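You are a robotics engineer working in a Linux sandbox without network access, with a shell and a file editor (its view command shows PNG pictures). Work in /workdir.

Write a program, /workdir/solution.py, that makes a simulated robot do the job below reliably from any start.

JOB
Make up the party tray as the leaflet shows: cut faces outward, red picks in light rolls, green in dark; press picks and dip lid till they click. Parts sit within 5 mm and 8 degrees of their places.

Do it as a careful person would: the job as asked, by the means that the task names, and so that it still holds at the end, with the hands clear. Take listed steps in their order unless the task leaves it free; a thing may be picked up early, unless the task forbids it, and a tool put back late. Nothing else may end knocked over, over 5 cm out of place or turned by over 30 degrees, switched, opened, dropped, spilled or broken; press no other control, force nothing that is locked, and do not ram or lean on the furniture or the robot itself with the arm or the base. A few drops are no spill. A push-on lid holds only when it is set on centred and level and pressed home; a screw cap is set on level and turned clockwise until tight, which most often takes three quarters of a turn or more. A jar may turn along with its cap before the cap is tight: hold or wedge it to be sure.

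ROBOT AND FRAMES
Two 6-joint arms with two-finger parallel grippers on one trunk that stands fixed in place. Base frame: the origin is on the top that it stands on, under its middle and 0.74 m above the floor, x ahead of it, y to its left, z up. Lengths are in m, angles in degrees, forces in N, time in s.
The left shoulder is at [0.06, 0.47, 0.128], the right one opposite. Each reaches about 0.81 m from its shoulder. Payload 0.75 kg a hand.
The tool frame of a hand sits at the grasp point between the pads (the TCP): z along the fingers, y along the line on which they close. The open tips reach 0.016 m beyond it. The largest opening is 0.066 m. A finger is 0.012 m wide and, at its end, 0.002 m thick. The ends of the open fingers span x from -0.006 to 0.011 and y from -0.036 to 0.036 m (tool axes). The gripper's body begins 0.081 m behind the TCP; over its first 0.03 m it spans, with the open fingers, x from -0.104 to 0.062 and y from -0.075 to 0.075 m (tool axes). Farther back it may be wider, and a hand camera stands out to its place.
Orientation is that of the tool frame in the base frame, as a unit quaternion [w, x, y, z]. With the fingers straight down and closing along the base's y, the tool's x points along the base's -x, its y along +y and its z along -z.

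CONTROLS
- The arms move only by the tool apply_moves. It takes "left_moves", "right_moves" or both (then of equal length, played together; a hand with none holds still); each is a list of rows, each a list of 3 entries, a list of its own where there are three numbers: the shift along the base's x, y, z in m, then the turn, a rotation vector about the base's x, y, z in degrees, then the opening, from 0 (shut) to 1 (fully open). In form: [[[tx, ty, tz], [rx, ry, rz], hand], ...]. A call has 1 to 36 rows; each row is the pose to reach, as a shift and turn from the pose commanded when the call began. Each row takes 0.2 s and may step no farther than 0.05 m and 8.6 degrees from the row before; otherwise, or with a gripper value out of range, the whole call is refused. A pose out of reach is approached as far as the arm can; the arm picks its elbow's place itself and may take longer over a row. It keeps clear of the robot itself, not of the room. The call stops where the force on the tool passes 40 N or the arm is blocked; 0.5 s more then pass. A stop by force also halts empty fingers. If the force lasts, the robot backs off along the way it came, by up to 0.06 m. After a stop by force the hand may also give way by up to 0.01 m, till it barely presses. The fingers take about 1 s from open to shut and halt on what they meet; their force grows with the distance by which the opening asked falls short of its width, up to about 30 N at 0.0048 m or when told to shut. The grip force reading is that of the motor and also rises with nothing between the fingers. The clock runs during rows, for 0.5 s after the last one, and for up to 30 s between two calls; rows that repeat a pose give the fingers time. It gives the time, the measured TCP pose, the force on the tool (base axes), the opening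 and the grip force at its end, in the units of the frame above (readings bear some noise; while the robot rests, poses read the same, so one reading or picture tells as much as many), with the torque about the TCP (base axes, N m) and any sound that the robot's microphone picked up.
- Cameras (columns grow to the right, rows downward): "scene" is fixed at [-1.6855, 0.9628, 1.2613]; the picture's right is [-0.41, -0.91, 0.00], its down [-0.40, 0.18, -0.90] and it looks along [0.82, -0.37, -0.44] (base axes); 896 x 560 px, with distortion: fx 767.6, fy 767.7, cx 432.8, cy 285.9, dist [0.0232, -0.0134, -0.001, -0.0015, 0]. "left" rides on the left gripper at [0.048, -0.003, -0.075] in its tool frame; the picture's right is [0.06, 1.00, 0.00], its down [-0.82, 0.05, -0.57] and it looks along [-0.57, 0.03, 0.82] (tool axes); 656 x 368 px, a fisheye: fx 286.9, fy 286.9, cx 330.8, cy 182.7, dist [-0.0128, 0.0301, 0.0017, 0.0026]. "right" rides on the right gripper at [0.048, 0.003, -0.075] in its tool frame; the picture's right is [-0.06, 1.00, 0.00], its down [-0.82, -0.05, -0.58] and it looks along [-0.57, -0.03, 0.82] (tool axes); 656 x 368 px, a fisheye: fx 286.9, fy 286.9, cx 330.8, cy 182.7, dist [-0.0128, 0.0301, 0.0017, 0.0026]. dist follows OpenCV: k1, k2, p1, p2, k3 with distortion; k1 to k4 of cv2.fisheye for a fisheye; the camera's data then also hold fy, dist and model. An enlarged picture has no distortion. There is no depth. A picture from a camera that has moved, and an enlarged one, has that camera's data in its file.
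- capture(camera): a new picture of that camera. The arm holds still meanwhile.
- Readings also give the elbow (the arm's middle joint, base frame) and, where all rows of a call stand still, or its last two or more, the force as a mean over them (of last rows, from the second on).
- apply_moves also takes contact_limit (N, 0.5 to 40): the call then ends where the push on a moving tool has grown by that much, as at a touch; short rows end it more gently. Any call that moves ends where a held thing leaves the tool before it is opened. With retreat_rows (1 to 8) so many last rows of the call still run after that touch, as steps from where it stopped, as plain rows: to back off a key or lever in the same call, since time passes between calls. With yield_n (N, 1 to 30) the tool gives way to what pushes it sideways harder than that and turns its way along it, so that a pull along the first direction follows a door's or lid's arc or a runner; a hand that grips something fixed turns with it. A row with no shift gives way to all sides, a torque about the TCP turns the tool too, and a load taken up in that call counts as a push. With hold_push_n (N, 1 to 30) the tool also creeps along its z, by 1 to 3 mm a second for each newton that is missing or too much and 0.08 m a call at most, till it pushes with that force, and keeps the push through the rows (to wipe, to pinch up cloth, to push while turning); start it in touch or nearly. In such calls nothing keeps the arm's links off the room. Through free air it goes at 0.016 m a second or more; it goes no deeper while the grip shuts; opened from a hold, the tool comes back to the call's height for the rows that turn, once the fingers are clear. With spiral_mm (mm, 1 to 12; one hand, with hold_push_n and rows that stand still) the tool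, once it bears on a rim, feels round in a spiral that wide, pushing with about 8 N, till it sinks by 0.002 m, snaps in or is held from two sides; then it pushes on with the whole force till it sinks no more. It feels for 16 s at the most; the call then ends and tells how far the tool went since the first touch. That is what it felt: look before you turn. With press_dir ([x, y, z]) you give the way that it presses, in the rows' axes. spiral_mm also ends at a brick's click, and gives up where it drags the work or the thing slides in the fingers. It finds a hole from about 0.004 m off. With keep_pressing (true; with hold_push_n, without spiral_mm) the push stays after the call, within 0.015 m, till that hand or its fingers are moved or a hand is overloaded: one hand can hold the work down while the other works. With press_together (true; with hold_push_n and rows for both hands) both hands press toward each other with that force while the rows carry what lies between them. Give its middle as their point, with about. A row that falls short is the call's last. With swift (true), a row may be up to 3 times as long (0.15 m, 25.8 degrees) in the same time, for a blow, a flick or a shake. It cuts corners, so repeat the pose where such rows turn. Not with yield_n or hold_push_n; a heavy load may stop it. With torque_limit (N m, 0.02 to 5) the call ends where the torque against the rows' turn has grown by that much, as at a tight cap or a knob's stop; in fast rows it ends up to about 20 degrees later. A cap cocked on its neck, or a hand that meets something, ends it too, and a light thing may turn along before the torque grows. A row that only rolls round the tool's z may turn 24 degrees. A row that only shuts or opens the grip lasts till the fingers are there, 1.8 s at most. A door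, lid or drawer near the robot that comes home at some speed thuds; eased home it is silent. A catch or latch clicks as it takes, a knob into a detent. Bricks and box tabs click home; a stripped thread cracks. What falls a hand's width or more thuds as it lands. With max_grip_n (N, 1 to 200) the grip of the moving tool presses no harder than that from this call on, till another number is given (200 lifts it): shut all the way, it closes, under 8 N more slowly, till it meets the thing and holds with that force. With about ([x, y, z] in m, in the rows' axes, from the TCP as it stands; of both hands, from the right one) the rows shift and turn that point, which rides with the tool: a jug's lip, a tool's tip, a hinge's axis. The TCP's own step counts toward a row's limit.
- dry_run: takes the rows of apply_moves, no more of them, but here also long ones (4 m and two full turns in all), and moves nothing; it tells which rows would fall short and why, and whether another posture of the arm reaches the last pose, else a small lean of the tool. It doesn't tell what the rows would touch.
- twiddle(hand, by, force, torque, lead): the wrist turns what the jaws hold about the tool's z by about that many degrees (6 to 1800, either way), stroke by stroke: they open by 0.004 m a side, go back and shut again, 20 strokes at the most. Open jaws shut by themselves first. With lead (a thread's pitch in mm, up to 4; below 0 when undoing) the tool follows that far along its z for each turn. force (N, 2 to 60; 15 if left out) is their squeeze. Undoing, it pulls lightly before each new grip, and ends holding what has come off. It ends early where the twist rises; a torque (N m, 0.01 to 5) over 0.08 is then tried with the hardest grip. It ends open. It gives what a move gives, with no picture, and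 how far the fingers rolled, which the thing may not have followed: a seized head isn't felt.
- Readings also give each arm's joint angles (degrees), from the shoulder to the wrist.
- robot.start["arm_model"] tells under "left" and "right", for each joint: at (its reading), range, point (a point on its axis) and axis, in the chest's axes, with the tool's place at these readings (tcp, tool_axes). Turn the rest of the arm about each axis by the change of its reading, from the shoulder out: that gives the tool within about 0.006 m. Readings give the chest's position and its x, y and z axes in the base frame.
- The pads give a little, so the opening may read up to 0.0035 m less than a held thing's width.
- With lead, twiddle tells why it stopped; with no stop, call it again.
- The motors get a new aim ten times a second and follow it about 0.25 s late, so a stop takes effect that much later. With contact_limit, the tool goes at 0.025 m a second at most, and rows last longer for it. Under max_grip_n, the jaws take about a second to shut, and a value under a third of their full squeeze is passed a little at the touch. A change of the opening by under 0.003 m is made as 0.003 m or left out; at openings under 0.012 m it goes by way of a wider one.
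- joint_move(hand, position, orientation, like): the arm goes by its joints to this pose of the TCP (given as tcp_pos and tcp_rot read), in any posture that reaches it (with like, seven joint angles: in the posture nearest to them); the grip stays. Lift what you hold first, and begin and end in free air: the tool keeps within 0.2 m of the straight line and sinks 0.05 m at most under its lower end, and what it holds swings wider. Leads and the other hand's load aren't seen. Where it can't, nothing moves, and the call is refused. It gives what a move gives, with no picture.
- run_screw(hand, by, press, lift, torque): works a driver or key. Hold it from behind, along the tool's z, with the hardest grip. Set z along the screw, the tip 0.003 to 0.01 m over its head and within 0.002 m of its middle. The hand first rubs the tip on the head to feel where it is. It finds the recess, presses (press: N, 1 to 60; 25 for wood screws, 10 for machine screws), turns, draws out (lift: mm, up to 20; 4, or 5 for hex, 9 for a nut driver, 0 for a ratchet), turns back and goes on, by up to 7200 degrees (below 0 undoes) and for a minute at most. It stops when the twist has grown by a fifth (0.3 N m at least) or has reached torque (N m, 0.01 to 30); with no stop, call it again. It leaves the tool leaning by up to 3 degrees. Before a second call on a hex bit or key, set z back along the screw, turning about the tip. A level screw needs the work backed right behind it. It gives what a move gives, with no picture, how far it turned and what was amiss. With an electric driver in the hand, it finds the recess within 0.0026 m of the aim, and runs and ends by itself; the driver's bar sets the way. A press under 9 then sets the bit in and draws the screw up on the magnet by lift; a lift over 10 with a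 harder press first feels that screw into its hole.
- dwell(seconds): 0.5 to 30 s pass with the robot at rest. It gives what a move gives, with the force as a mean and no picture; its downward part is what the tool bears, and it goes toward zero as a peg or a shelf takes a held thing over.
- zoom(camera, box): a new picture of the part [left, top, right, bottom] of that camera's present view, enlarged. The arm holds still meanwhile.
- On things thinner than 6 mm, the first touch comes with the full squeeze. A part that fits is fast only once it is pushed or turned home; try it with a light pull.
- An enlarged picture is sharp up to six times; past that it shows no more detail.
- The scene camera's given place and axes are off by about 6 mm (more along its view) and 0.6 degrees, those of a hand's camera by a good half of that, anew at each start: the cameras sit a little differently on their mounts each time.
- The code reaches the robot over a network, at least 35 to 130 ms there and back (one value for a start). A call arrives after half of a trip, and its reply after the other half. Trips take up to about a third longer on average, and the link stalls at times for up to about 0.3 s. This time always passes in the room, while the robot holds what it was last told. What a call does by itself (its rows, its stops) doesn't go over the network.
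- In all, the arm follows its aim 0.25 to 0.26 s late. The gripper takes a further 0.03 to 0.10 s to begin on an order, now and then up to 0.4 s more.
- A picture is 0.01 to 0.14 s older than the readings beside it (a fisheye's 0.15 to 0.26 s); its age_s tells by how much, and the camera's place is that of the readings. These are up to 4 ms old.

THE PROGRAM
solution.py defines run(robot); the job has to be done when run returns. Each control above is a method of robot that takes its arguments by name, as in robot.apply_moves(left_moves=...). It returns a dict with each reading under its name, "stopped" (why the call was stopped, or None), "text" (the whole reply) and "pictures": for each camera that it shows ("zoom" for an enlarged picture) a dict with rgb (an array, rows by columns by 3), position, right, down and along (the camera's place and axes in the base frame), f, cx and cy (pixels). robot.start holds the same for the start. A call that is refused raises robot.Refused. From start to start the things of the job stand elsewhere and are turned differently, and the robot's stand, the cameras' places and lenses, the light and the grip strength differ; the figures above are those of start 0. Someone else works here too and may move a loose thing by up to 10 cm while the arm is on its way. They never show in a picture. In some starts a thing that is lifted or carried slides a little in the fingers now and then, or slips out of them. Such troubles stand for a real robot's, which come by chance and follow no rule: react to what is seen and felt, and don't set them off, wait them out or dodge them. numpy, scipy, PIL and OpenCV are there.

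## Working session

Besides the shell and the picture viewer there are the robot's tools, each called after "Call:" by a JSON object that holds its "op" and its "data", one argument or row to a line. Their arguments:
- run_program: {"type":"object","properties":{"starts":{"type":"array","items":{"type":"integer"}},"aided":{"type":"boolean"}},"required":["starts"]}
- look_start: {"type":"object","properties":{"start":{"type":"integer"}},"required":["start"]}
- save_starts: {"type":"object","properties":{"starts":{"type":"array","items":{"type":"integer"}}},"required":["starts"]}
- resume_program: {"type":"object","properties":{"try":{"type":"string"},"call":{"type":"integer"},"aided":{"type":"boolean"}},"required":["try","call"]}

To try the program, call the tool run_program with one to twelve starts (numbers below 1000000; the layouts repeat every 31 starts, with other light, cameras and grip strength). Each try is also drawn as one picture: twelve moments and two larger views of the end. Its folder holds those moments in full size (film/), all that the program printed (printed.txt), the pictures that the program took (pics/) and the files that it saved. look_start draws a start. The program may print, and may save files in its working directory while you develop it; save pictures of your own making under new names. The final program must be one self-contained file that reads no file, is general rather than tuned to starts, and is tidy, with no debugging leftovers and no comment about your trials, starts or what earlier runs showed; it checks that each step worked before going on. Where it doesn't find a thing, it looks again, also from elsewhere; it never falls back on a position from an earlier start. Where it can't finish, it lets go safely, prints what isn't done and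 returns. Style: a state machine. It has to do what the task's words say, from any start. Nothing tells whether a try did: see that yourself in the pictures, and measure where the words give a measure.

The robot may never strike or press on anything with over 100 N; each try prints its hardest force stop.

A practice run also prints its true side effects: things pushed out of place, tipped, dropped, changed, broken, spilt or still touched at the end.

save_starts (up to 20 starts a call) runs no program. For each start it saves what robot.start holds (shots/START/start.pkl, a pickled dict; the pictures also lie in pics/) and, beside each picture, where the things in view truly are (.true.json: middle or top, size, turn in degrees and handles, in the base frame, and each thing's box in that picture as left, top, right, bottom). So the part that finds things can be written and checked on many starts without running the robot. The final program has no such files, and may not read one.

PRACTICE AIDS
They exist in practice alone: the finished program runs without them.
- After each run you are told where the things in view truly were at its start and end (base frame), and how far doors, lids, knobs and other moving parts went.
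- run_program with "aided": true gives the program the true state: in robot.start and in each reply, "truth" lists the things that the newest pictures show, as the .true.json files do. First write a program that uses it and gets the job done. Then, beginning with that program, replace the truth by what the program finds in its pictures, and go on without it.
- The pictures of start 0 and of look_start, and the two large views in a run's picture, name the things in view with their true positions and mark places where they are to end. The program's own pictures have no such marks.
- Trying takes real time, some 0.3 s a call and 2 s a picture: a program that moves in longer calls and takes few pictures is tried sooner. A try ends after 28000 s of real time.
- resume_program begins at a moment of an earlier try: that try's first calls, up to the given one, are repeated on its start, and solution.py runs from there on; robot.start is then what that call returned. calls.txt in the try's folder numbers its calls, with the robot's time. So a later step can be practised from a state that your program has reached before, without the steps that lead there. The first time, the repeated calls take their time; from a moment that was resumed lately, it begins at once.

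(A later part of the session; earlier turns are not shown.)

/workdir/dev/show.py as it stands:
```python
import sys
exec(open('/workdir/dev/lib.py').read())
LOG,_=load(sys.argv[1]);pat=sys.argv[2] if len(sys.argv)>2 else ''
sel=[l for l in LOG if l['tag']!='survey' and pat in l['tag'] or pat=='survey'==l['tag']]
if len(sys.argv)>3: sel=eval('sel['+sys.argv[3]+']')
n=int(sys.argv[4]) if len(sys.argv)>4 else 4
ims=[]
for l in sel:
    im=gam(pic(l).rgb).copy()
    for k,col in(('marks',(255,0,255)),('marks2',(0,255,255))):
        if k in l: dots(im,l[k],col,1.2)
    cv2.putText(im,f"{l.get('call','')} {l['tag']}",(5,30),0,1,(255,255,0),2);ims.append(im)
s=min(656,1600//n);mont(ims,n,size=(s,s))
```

```bash
cd /workdir && cat runs/019_start3/out.txt | cut -c1-150
```

```text
CALIBRATE #0 t0
SURVEY #36 t89
   platter [365.0, 28.0, -0.1, -0.2, -0.0, 3.7] missing []
===== #36 dip cup right at [0.203, -0.178, 0.031] tilt 4 grip 0 lean 5 cost 0.0 place 0
APPROACH #36 t89
   fit dip cup 0.90/90 [1.7, -1.4, -0.5, 0.7, 1.8, -0.0] 
   trim 1 [0.1, -0.2, -0.3, -0.1, -0.1, 0.0]
   fit dip cup 0.89/178 [-0.4, 0.1, 0.4, -0.0, 0.7, -0.0] 
GRASP #41 t127
   trim 1 [-0.1, 0.6, 1.2, 0.0, -0.1, -0.4]
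   width 0.0493
CARRY #45 t136
   fit platter 0.91/172 [0.9, 2.0, 1.5, 0.2, -0.2, 0.2] 
   fit dip cup 0.97/72 [-0.4, -0.0, 1.0, 0.5, 0.2, 0.0] 
LINE_UP #49 t144
   trim 0 [0.5, -0.7, -0.1, -0.1, -0.0, 0.0]
   fit platter 0.60/44 [-1.3, 0.7, 2.4, 0.1, 0.3, -0.3] 
   fit dip cup 0.99/73 [0.0, 0.1, 0.1, 0.2, -0.2, 0.0] 
   trim 0 [0.0, 0.9, -0.0, -0.0, -0.2, 0.0]
   fit platter 0.62/45 [-0.2, -0.2, -0.1, 0.0, 0.0, -0.0] 
   fit dip cup 0.99/73 [-0.1, 0.0, 0.0, -0.0, 0.2, 0.0] 
   trim 5 [2.0, 2.7, 4.2, 0.9, -0.7, 0.2]
!!!!! SETBACK #59 the dip cup cannot be lined up
CARRY #59 t158
   fit platter 0.77/137 [2.1, -1.3, -2.5, -0.3, -0.2, 0.2] 
   fit dip cup 0.95/70 [0.0, 0.1, 0.4, 0.4, -0.1, -0.0] 
LINE_UP #65 t178
   trim 2 [0.8, 0.1, -2.1, 0.2, -0.2, -0.3]
   fit platter 0.62/50 [-1.5, 0.1, 1.3, 0.3, 0.3, 0.2] 
   fit dip cup 1.00/73 [-0.2, 0.0, 0.2, 0.0, 0.6, -0.0] 
   trim 0 [-0.1, 0.2, 0.8, 0.1, -0.2, 0.1]
   fit platter 0.68/48 [-0.2, 0.1, 0.0, 0.0, -0.1, -0.0] 
   fit dip cup 0.99/72 [-0.0, -0.1, -0.1, -0.1, 0.3, 0.0] 
   trim 0 [-0.1, 0.4, 0.9, 0.2, -0.5, 0.1]
SET_DOWN #76 t206
   land 2 [0.1, 0.9, -4.9, 0.4, -0.3, 0.1] [-1.4, -4.0, 1.6] False
CHECK #79 t211
   fit platter 0.56/87 [-0.5, 1.3, 1.2, -0.1, 0.0, -0.2] 
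   fit dip cup 1.00/100 [0.0, -1.6, 2.3, -0.4, -0.1, -0.0] 
   fit dip cup 0.57/57 [-0.0, 0.2, -0.3, 0.0, -0.0, -0.0] 
   seated [0.2, -0.4, -0.3, 0.0, -0.0] True False
===== #81 dip lid right at [0.241, -0.353, 0.017] tilt 8 grip 0 lean 5 cost 0.7 place 1
APPROACH #81 t213
   fit dip lid 0.90/79 [-0.4, -2.0, -5.5, 2.0, 2.2, -0.1] 
   trim 1 [0.1, 0.1, -0.4, 0.1, 0.1, -0.1]
   fit dip lid 0.86/151 [0.5, -0.3, -1.0, 0.2, 0.4, -0.0] 
GRASP #89 t228
   trim 3 [-2.5, -0.9, -2.4, -0.4, 0.6, 0.1]
   width 0.0565
CARRY #95 t240
   fit platter 0.57/94 [0.5, -0.9, -0.6, -0.2, 0.1, 0.1] 
   fit dip lid 0.94/65 [-0.2, 0.8, 3.8, 2.0, 0.1, -0.2] 
LINE_UP #99 t248
   trim 2 [1.2, -0.5, 2.7, -0.3, 0.0, 0.2]
   fit platter 0.56/63 [-0.1, 0.1, 0.0, 0.1, -0.1, -0.2] 
   fit dip lid 0.94/63 [-0.1, 0.0, 0.3, 0.8, -0.9, -0.0] 
   trim 2 [0.7, -0.5, -0.1, 0.3, -0.1, 0.2]
   fit platter 0.57/64 [0.1, 0.1, 0.3, 0.0, 0.0, 0.0] 
   fit dip lid 0.94/61 [-0.1, -0.0, 0.1, 0.3, -0.4, 0.0] 
   trim 1 [-0.0, -0.5, 0.6, -0.4, -0.2, -0.2]
SET_DOWN #110 t264
   land 1 [-0.9, -0.1, -0.8, -0.0, -0.1, 0.0] [3.1, 6.1, 4.1] False
CHECK #112 t268
   fit platter 0.61/106 [-0.3, 0.6, 0.2, 0.0, -0.0, 0.0] 
   fit dip lid 1.00/78 [0.2, 0.0, -0.0, -3.6, 0.2, -0.0] 
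   seated [-0.2, -0.7, -0.8, 3.6, 0.0] True False
PRESS #114 t269
   fit platter 0.87/195 [-0.3, -3.0, -3.6, -0.2, 0.1, -0.2] 
   fit dip lid 0.94/74 [-0.4, 0.5, 2.6, 0.6, 0.1, -0.0] 
   trim 0 [-0.6, -0.2, -1.1, -0.1, 0.1, 0.4]
   land 1 [0.5, 0.3, -0.5, -0.1, -0.2, 0.4] [-4.0, 6.1, 2.2] False
      >> 124 heard: snap
   press 4 [0.2, -0.5, -1.0, -0.0, 0.2, 0.0] True
CHECK #126 t300
   fit platter 0.88/173 [0.0, -0.2, -0.3, 0.0, 0.0, -0.0] 
   fit dip lid 0.96/74 [-0.5, -0.2, 0.4, 2.8, -1.1, 0.0] 
   seated [-0.7, -1.3, 0.4, 0.8, 0.0] True True
===== #129 light roll left at [0.134, 0.297, 0.028] tilt 0 grip 0 lean 0 cost 0.0 place 2
APPROACH #129 t303
   fit light roll 0.86/86 [-0.5, -1.4, 1.1, -0.4, -0.2, -0.2] 
   trim 2 [1.3, 0.0, 0.9, -0.1, 0.0, 0.1]
   fit light roll 0.79/158 [0.0, 0.1, -0.1, 0.2, -0.1, -0.2] 
GRASP #137 t317
   trim 1 [0.5, -0.1, 1.0, 0.0, -0.3, -0.2]
   width 0.0453
CARRY #141 t326
   fit platter 0.97/68 [0.7, 0.8, 0.1, 0.0, -0.2, 0.1] 
   fit light roll 0.72/59 [0.4, -0.2, -1.1, 0.9, -0.7, 0.3] 
LINE_UP #146 t339
   trim 2 [-0.2, 0.2, -0.0, -0.0, -0.0, -0.1]
   fit platter 0.99/91 [0.0, 0.4, 0.0, 0.0, 0.0, 0.0] 
   fit light roll 0.76/62 [0.1, -0.0, -0.2, 0.1, -0.0, 0.1] 
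   trim 0 [-0.3, 0.8, 0.3, 0.2, 0.2, -0.1]
   fit platter 0.98/92 [-0.1, 0.0, 0.1, -0.0, -0.0, 0.0] 
   fit light roll 0.79/65 [-0.1, 0.0, 0.0, -0.0, 0.1, -0.1] 
   trim 5 [-1.1, -0.0, -0.8, -0.1, 0.2, -0.3]
SET_DOWN #159 t359
   land 1 [-0.0, 0.2, -0.1, 0.2, -0.1, -0.1] [0.1, -1.6, 2.7] False
CHECK #161 t362
   fit platter 0.98/131 [0.2, -0.2, 0.1, -0.0, -0.0, -0.1] 
   fit light roll 0.94/94 [-0.1, -0.7, 1.2, -2.9, -0.2, -0.1] 
   fit light roll 0.88/88 [-0.1, 0.2, 0.2, -0.1, -0.0, 0.1] 
   seated [0.2, -0.2, 0.2, 0.1, -0.0] True False
===== #163 light roll left at [0.465, 0.489, 0.038] tilt 0 grip 0 lean 0 cost 0.0 place 4
APPROACH #163 t363
   fit light roll 0.90/90 [0.1, 0.4, -0.2, 2.6, -3.0, -0.5] 
   trim 0 [0.1, 1.1, -0.2, 0.2, -0.2, -0.1]
   fit light roll 0.89/177 [-0.2, -0.1, -0.1, -1.2, 1.6, -0.1] 
GRASP #169 t376
   trim 0 [0.8, 0.1, 1.3, -0.0, 0.1, 0.3]
   width 0.0455
CARRY #172 t383
   fit platter 0.90/65 [-0.9, 0.1, -0.3, 0.1, 0.1, -0.1] 
   fit light roll 0.79/66 [-1.2, 1.0, -4.9, 1.3, 1.4, 0.0] 
LINE_UP #176 t392
   trim 0 [0.6, -0.1, -0.7, 0.2, -0.1, 0.2]
   fit platter 0.88/81 [-0.1, 0.2, 0.0, 0.0, 0.1, -0.0] 
   fit light roll 0.76/64 [-0.1, 0.0, -2.8, -0.2, 0.0, -0.1] 
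   trim 0 [0.0, 0.2, -0.6, 0.1, 0.3, -0.4]
   fit platter 0.87/81 [0.1, -0.0, -0.0, -0.0, -0.0, 0.1] 
   fit light roll 0.71/60 [-0.0, -0.2, -1.4, -0.2, 0.2, -0.1] 
   trim 1 [-0.5, -0.1, -0.1, -0.2, -0.0, 0.0]
SET_DOWN #183 t401
   land 2 [-0.8, -2.1, 0.2, -0.3, -0.0, 0.0] [-0.4, 0.1, 3.2] False
CHECK #186 t406
   fit platter 0.89/125 [-0.2, 0.2, 0.1, -0.0, -0.0, -0.0] 
   fit light roll 0.79/79 [0.5, 0.3, 1.3, 0.1, 0.6, -0.1] 
   fit light roll 0.70/70 [0.1, 0.0, 0.1, 0.0, 0.1, 0.1] 
   seated [-0.8, 1.8, 0.1, 0.1, -0.0] True False
===== #188 light roll left at [0.243, 0.516, 0.036] tilt 16 grip 2 lean -15 cost 1.7 place 3
APPROACH #188 t408
   fit light roll 0.93/95 [-0.9, -1.4, -0.7, -0.2, -0.0, -0.7] 
   trim 0 [0.4, 0.2, 1.0, 0.2, -0.1, 0.2]
   fit light roll 0.88/179 [-0.1, 0.1, -0.1, 0.0, 0.2, -0.1] 
GRASP #195 t422
   trim 0 [-0.2, -0.2, -0.6, -0.1, 0.4, -0.0]
   width 0.0502
CARRY #198 t429
   fit platter 0.91/75 [1.2, -0.3, 0.6, 0.0, -0.1, -0.5] 
   fit light roll 0.67/61 [0.4, -0.3, -0.5, 0.2, 0.3, 0.1] 
LINE_UP #203 t442
   trim 2 [-1.1, 2.2, -9.4, 0.5, 0.4, 0.3]
   fit platter 0.88/46 [0.1, -0.2, -0.4, -0.1, 0.0, 0.5] 
   fit light roll 0.69/63 [-0.0, -0.1, -0.1, -0.0, 0.1, 0.0] 
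   trim 2 [1.5, 2.6, 0.9, 0.6, 0.1, -0.1]
   fit platter 0.92/34 [-0.2, 0.3, -0.0, 0.0, -0.0, 0.1] 
   fit light roll 0.70/62 [-0.0, 0.1, 0.1, -0.1, -0.1, -0.0] 
   trim 5 [-1.6, 2.1, -9.5, 0.7, 0.6, 0.2]
!!!!! SETBACK #219 the light roll cannot be lined up
CARRY #219 t467
   fit platter 0.93/79 [-0.0, 0.1, 0.4, 0.0, 0.0, -0.6] 
   fit light roll 0.65/58 [0.1, -0.0, 0.1, 0.6, 0.4, 0.0] 
LINE_UP #223 t473
   trim 1 [-0.2, -0.9, 1.6, -0.3, 0.0, 0.1]
   fit platter 0.95/41 [-0.0, -0.1, -0.6, -0.0, 0.0, 0.5] 
   fit light roll 0.64/57 [-0.1, 0.1, 0.1, -0.4, -0.2, -0.2] 
   trim 0 [0.1, -0.4, -2.3, 0.1, 0.2, 0.3]
   fit platter 0.93/37 [0.1, -0.2, 0.1, 0.0, -0.0, 0.1] 
   fit light roll 0.68/61 [-0.1, 0.1, 0.1, -0.2, -0.1, -0.2] 
   trim 0 [0.4, -0.4, -2.3, 0.3, 0.3, 0.6]
SET_DOWN #231 t484
   land 1 [-0.2, -1.1, 0.1, 0.1, -0.0, 0.0] [-3.4, 5.7, 4.5] False
CHECK #233 t487
   fit platter 0.85/58 [-0.0, 0.0, -0.0, 0.0, 0.0, -0.0] 
   fit light roll 0.86/88 [-0.0, 0.1, 1.4, -0.6, -0.6, -0.0] 
   fit light roll 0.69/70 [0.4, -0.8, 0.2, -0.1, -0.0, 0.6] 
   seated [-0.8, -1.5, 0.2, 0.1, 0.6] True False
===== #235 dark roll left at [0.359, 0.434, 0.039] tilt 0 grip 0 lean 0 cost 0.0 place 6
APPROACH #235 t489
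   fit dark roll 0.89/89 [-0.1, -0.9, -0.5, 0.2, -0.2, -0.1] 
   trim 1 [-0.4, -0.5, 0.1, -0.2, -0.2, -0.2]
   fit dark roll 0.77/153 [-0.2, 0.1, 0.4, -0.0, 0.0, 0.0] 
GRASP #241 t502
   trim 2 [0.2, 0.6, 0.5, -0.3, -0.0, 0.3]
   width 0.0443
CARRY #246 t512
   fit platter 0.93/56 [-1.1, -0.3, -0.1, -0.0, -0.0, 0.1] 
   fit dark roll 0.72/59 [-0.1, 0.3, -1.7, -0.8, 1.6, -0.2] 
LINE_UP #250 t520
   trim 2 [-1.7, 0.5, -1.5, 0.2, 0.4, -0.1]
   fit platter 0.89/50 [-0.2, 0.2, 0.2, -0.1, 0.0, -0.0] 
   fit dark roll 0.73/60 [0.0, 0.0, -0.2, 0.0, 0.1, 0.0] 
   trim 0 [0.3, -0.3, 0.1, 0.0, 0.0, 0.2]
   fit platter 0.90/54 [-0.1, -0.2, -0.3, -0.0, 0.0, 0.0] 
   fit dark roll 0.73/60 [-0.0, 0.0, 0.0, 0.0, 0.0, 0.0] 
   trim 5 [-0.8, 0.4, -0.0, 0.1, 0.0, 0.0]
SET_DOWN #263 t540
   land 2 [0.3, 0.3, -0.9, -0.1, -0.2, 0.1] [-0.6, 1.4, 3.0] False
CHECK #266 t544
   fit platter 0.79/68 [0.3, -0.0, 0.2, 0.0, -0.0, -0.0] 
   fit dark roll 0.86/86 [0.6, 0.2, 1.9, 2.6, -3.8, -0.4] 
   fit dark roll 0.68/68 [-0.7, -0.3, 0.2, -0.0, 0.0, 0.5] 
   seated [-0.3, -0.0, 0.2, 0.0, 0.1] True False
===== #268 dark roll left at [0.525, 0.315, 0.027] tilt 3 grip 0 lean 5 cost 0.1 place 7
APPROACH #268 t546
   fit dark roll 0.99/89 [-1.1, 0.7, 1.5, 3.3, 2.5, 0.2] 
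   trim 1 [0.9, 0.1, 2.5, 0.0, -0.3, -0.2]
   fit dark roll 0.87/165 [0.1, -0.1, -0.4, -0.6, -0.5, 0.0] 
GRASP #276 t560
   trim 3 [1.2, -0.3, 0.3, -0.1, -0.1, -0.1]
   width 0.0482
CARRY #282 t572
   fit platter 0.97/57 [1.6, -1.3, 0.1, 0.0, -0.0, -0.2] 
   fit dark roll 0.58/49 [2.3, -1.2, -9.1, 0.5, 0.6, -0.3] 
LINE_UP #288 t593
   trim 1 [0.6, 0.4, -0.1, 0.5, -0.0, -0.2]
   fit platter 1.00/68 [-0.4, 0.6, -0.4, 0.0, -0.0, 0.1] 
   fit dark roll 0.60/50 [0.0, -0.3, -2.8, -0.2, 0.2, 0.2] 
   trim 2 [-0.1, 0.7, 0.4, -0.2, -0.0, 0.0]
   fit platter 0.99/74 [0.2, -0.1, 0.3, -0.0, 0.0, 0.0] 
   fit dark roll 0.55/47 [0.0, -0.0, -2.6, -0.0, 0.1, 0.3] 
   trim 5 [0.4, -3.0, 1.3, -0.8, -0.2, -0.1]
!!!!! SETBACK #301 the dark roll cannot be lined up
CARRY #301 t613
      >> 303 stopped in row 5 (left hand): the held thing left the tool; the commanded pose is now the measured one
!!!!! SETBACK #303 the left arm stopped: stopped in row 5 (left hand): the held thing left the tool; the commanded pose is now the measured one
RECOVER #303 t617
SURVEY #304 t619
   lost dip cup [0.365, 0.028, 0.025]
   lost dip lid [0.364, 0.028, 0.041]
!!!!! SETBACK #338 the dip cup is not found
   platter [365.2, 28.2, -0.2, -0.2, -0.1, 3.7] missing ['dip cup', 'dip lid']
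   place 2 light roll [0.4, -0.7, 0.3, 1.1, 0.5] False
   place 3 light roll [-1.3, -1.6, 1.2, 0.6, -0.3] False
   place 4 light roll [-1.7, 1.6, 0.2, 0.9, 0.3] False
   place 6 dark roll [0.0, 0.2, 0.1, 0.9, 0.1] False
   place 7 dark roll [1.3, 0.3, 0.7, 0.4, 0.2] False
SURVEY #338 t702
   platter [365.0, 28.0, -0.5, -0.1, -0.2, 3.7] missing ['dip lid']
   place 0 dip cup [-1.8, 1.5, 0.3, 3.2, -0.0] False
   place 2 light roll [0.9, -0.2, 0.2, 0.5, -0.3] False
   place 3 light roll [-0.9, -1.1, 2.0, 1.1, 1.1] False
   place 4 light roll [-1.3, 1.2, 1.3, 0.6, 0.1] False
   place 6 dark roll [0.4, 0.6, -0.0, 1.3, 0.7] False
   place 7 dark roll [1.0, 0.8, 1.2, 0.8, 0.0] False
!!!!! SETBACK #371 no dip lid is found that can be gripped and put in its place
RECOVER #371 t799
SURVEY #372 t810
   lost dip cup [0.363, 0.03, 0.025]
   lost green pick [0.456, -0.389, 0.063]
   platter [364.9, 28.3, -0.3, -0.2, -0.2, 3.7] missing []
   place 0 dip cup [-0.5, -1.1, 0.3, 3.0, -0.0] False
   place 2 light roll [0.3, -0.2, 1.0, 0.6, -0.0] False
   place 3 light roll [-0.1, -1.4, 1.1, 1.0, 0.1] False
   place 4 light roll [-1.3, 1.9, 0.9, 1.3, 0.3] False
   place 6 dark roll [-0.5, -0.4, 0.6, 2.6, -0.1] False
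   place 7 dark roll [1.1, 0.1, 1.0, 0.9, 0.6] False
===== #405 dip lid left at [0.437, -0.013, 0.06] tilt 29 grip 0 lean 35 cost 1.6 place 1
APPROACH #405 t885
   fit dip lid 0.48/30 [-3.7, 1.6, 1.9, 0.0, 9.6, -0.0] FAILED
!!!!! SETBACK #411 the dip lid is not seen where it should be
RECOVER #411 t918
SURVEY #411 t918
   lost dip lid [0.437, -0.013, 0.06]
   platter [364.7, 28.2, -0.6, -0.1, -0.2, 3.7] missing ['dip lid']
   place 0 dip cup [-0.4, 2.9, 1.9, 5.7, -0.0] False
   place 2 light roll [0.1, -0.1, 0.7, 1.1, 0.3] False
   place 3 light roll [-0.7, -1.8, 0.9, 1.0, -0.1] False
   place 4 light roll [-1.8, 2.1, 0.3, 1.4, -0.5] False
   place 6 dark roll [-0.5, 0.1, 0.3, 1.0, 0.1] False
   place 7 dark roll [1.6, 0.2, 0.6, 0.8, 0.1] False
!!!!! SETBACK #445 no dip lid is found that can be gripped and put in its place
RECOVER #445 t1001
SURVEY #445 t1001
   platter [364.9, 28.0, -0.7, -0.0, -0.2, 3.7] missing ['dip lid']
   place 0 dip cup [-1.6, 2.0, 0.9, 3.4, -0.0] False
   place 2 light roll [0.3, -0.4, 1.0, 0.6, -0.1] False
   place 3 light roll [-0.4, -0.6, 1.0, 1.1, 0.4] False
   place 4 light roll [-1.6, 1.2, 1.1, 0.2, 0.0] False
   place 6 dark roll [0.3, 0.4, 0.3, 1.4, 0.3] False
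   place 7 dark roll [0.7, 0.9, 1.4, 1.3, -0.0] False
!!!!! SETBACK #478 no dip lid is found that can be gripped and put in its place
END 479 1097.6 1299
```

View /workdir/runs/019_start3/film.png

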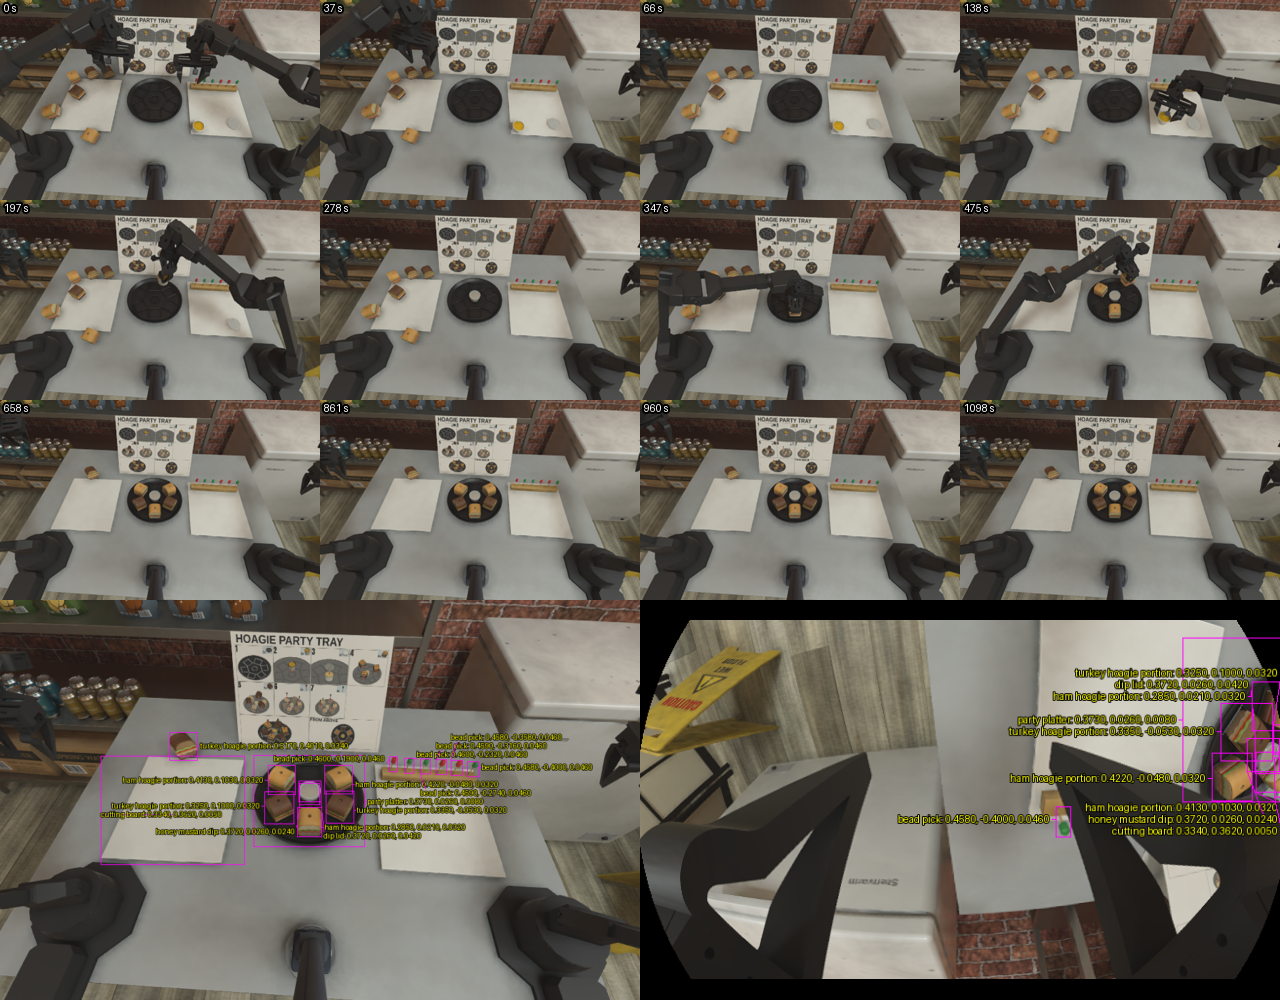

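```bash
cd /workdir; python3 dev/show.py 019 "" 0:16 4
```

```text
(no output)
```

View /workdir/v/a.png

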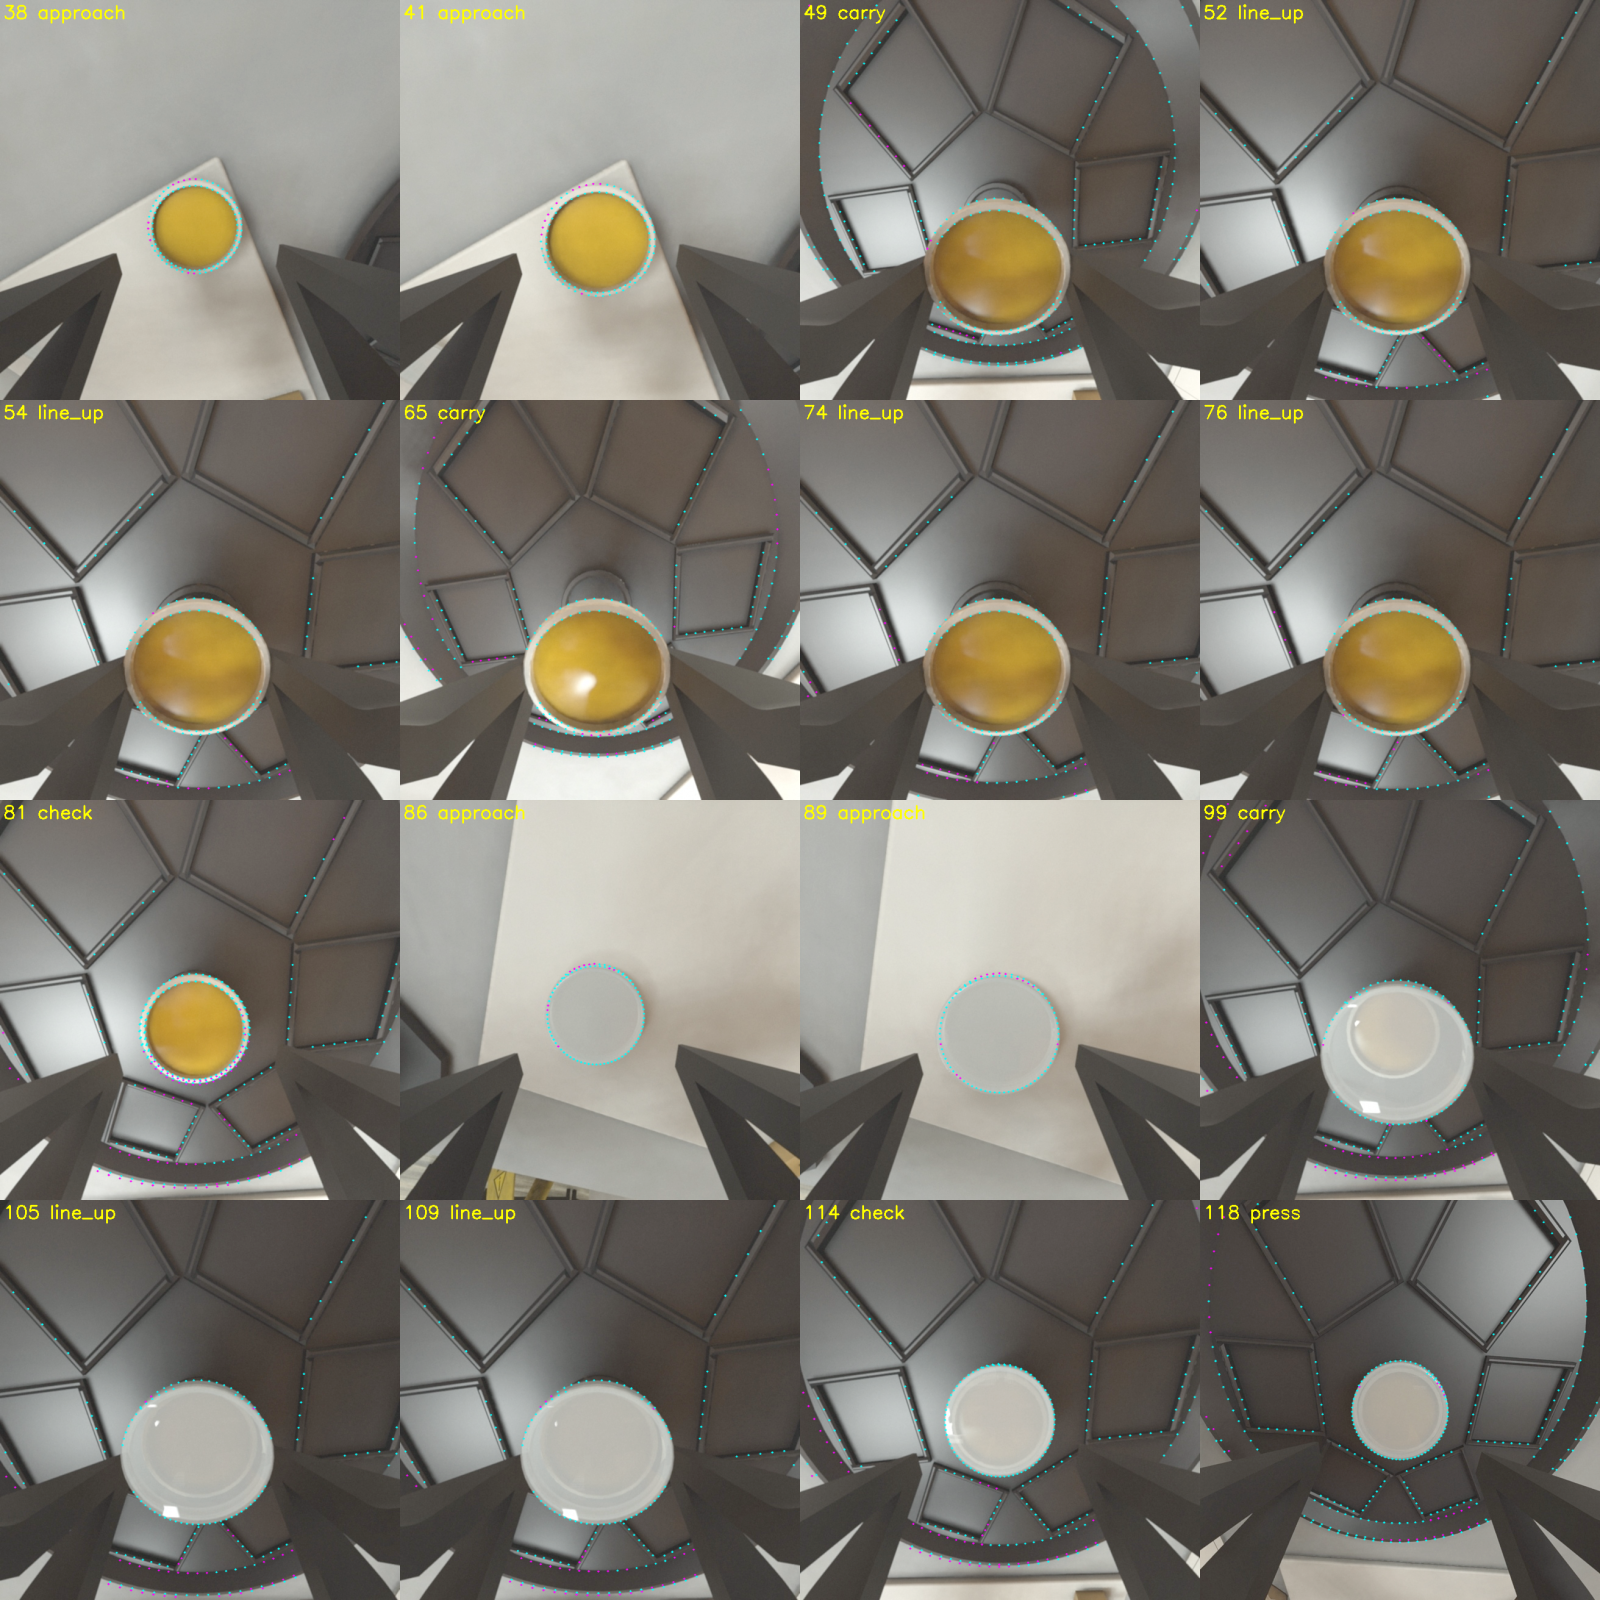

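```bash
cd /workdir && python3 dev/show.py 019 "" 17:37 5
```

```text
(no output)
```

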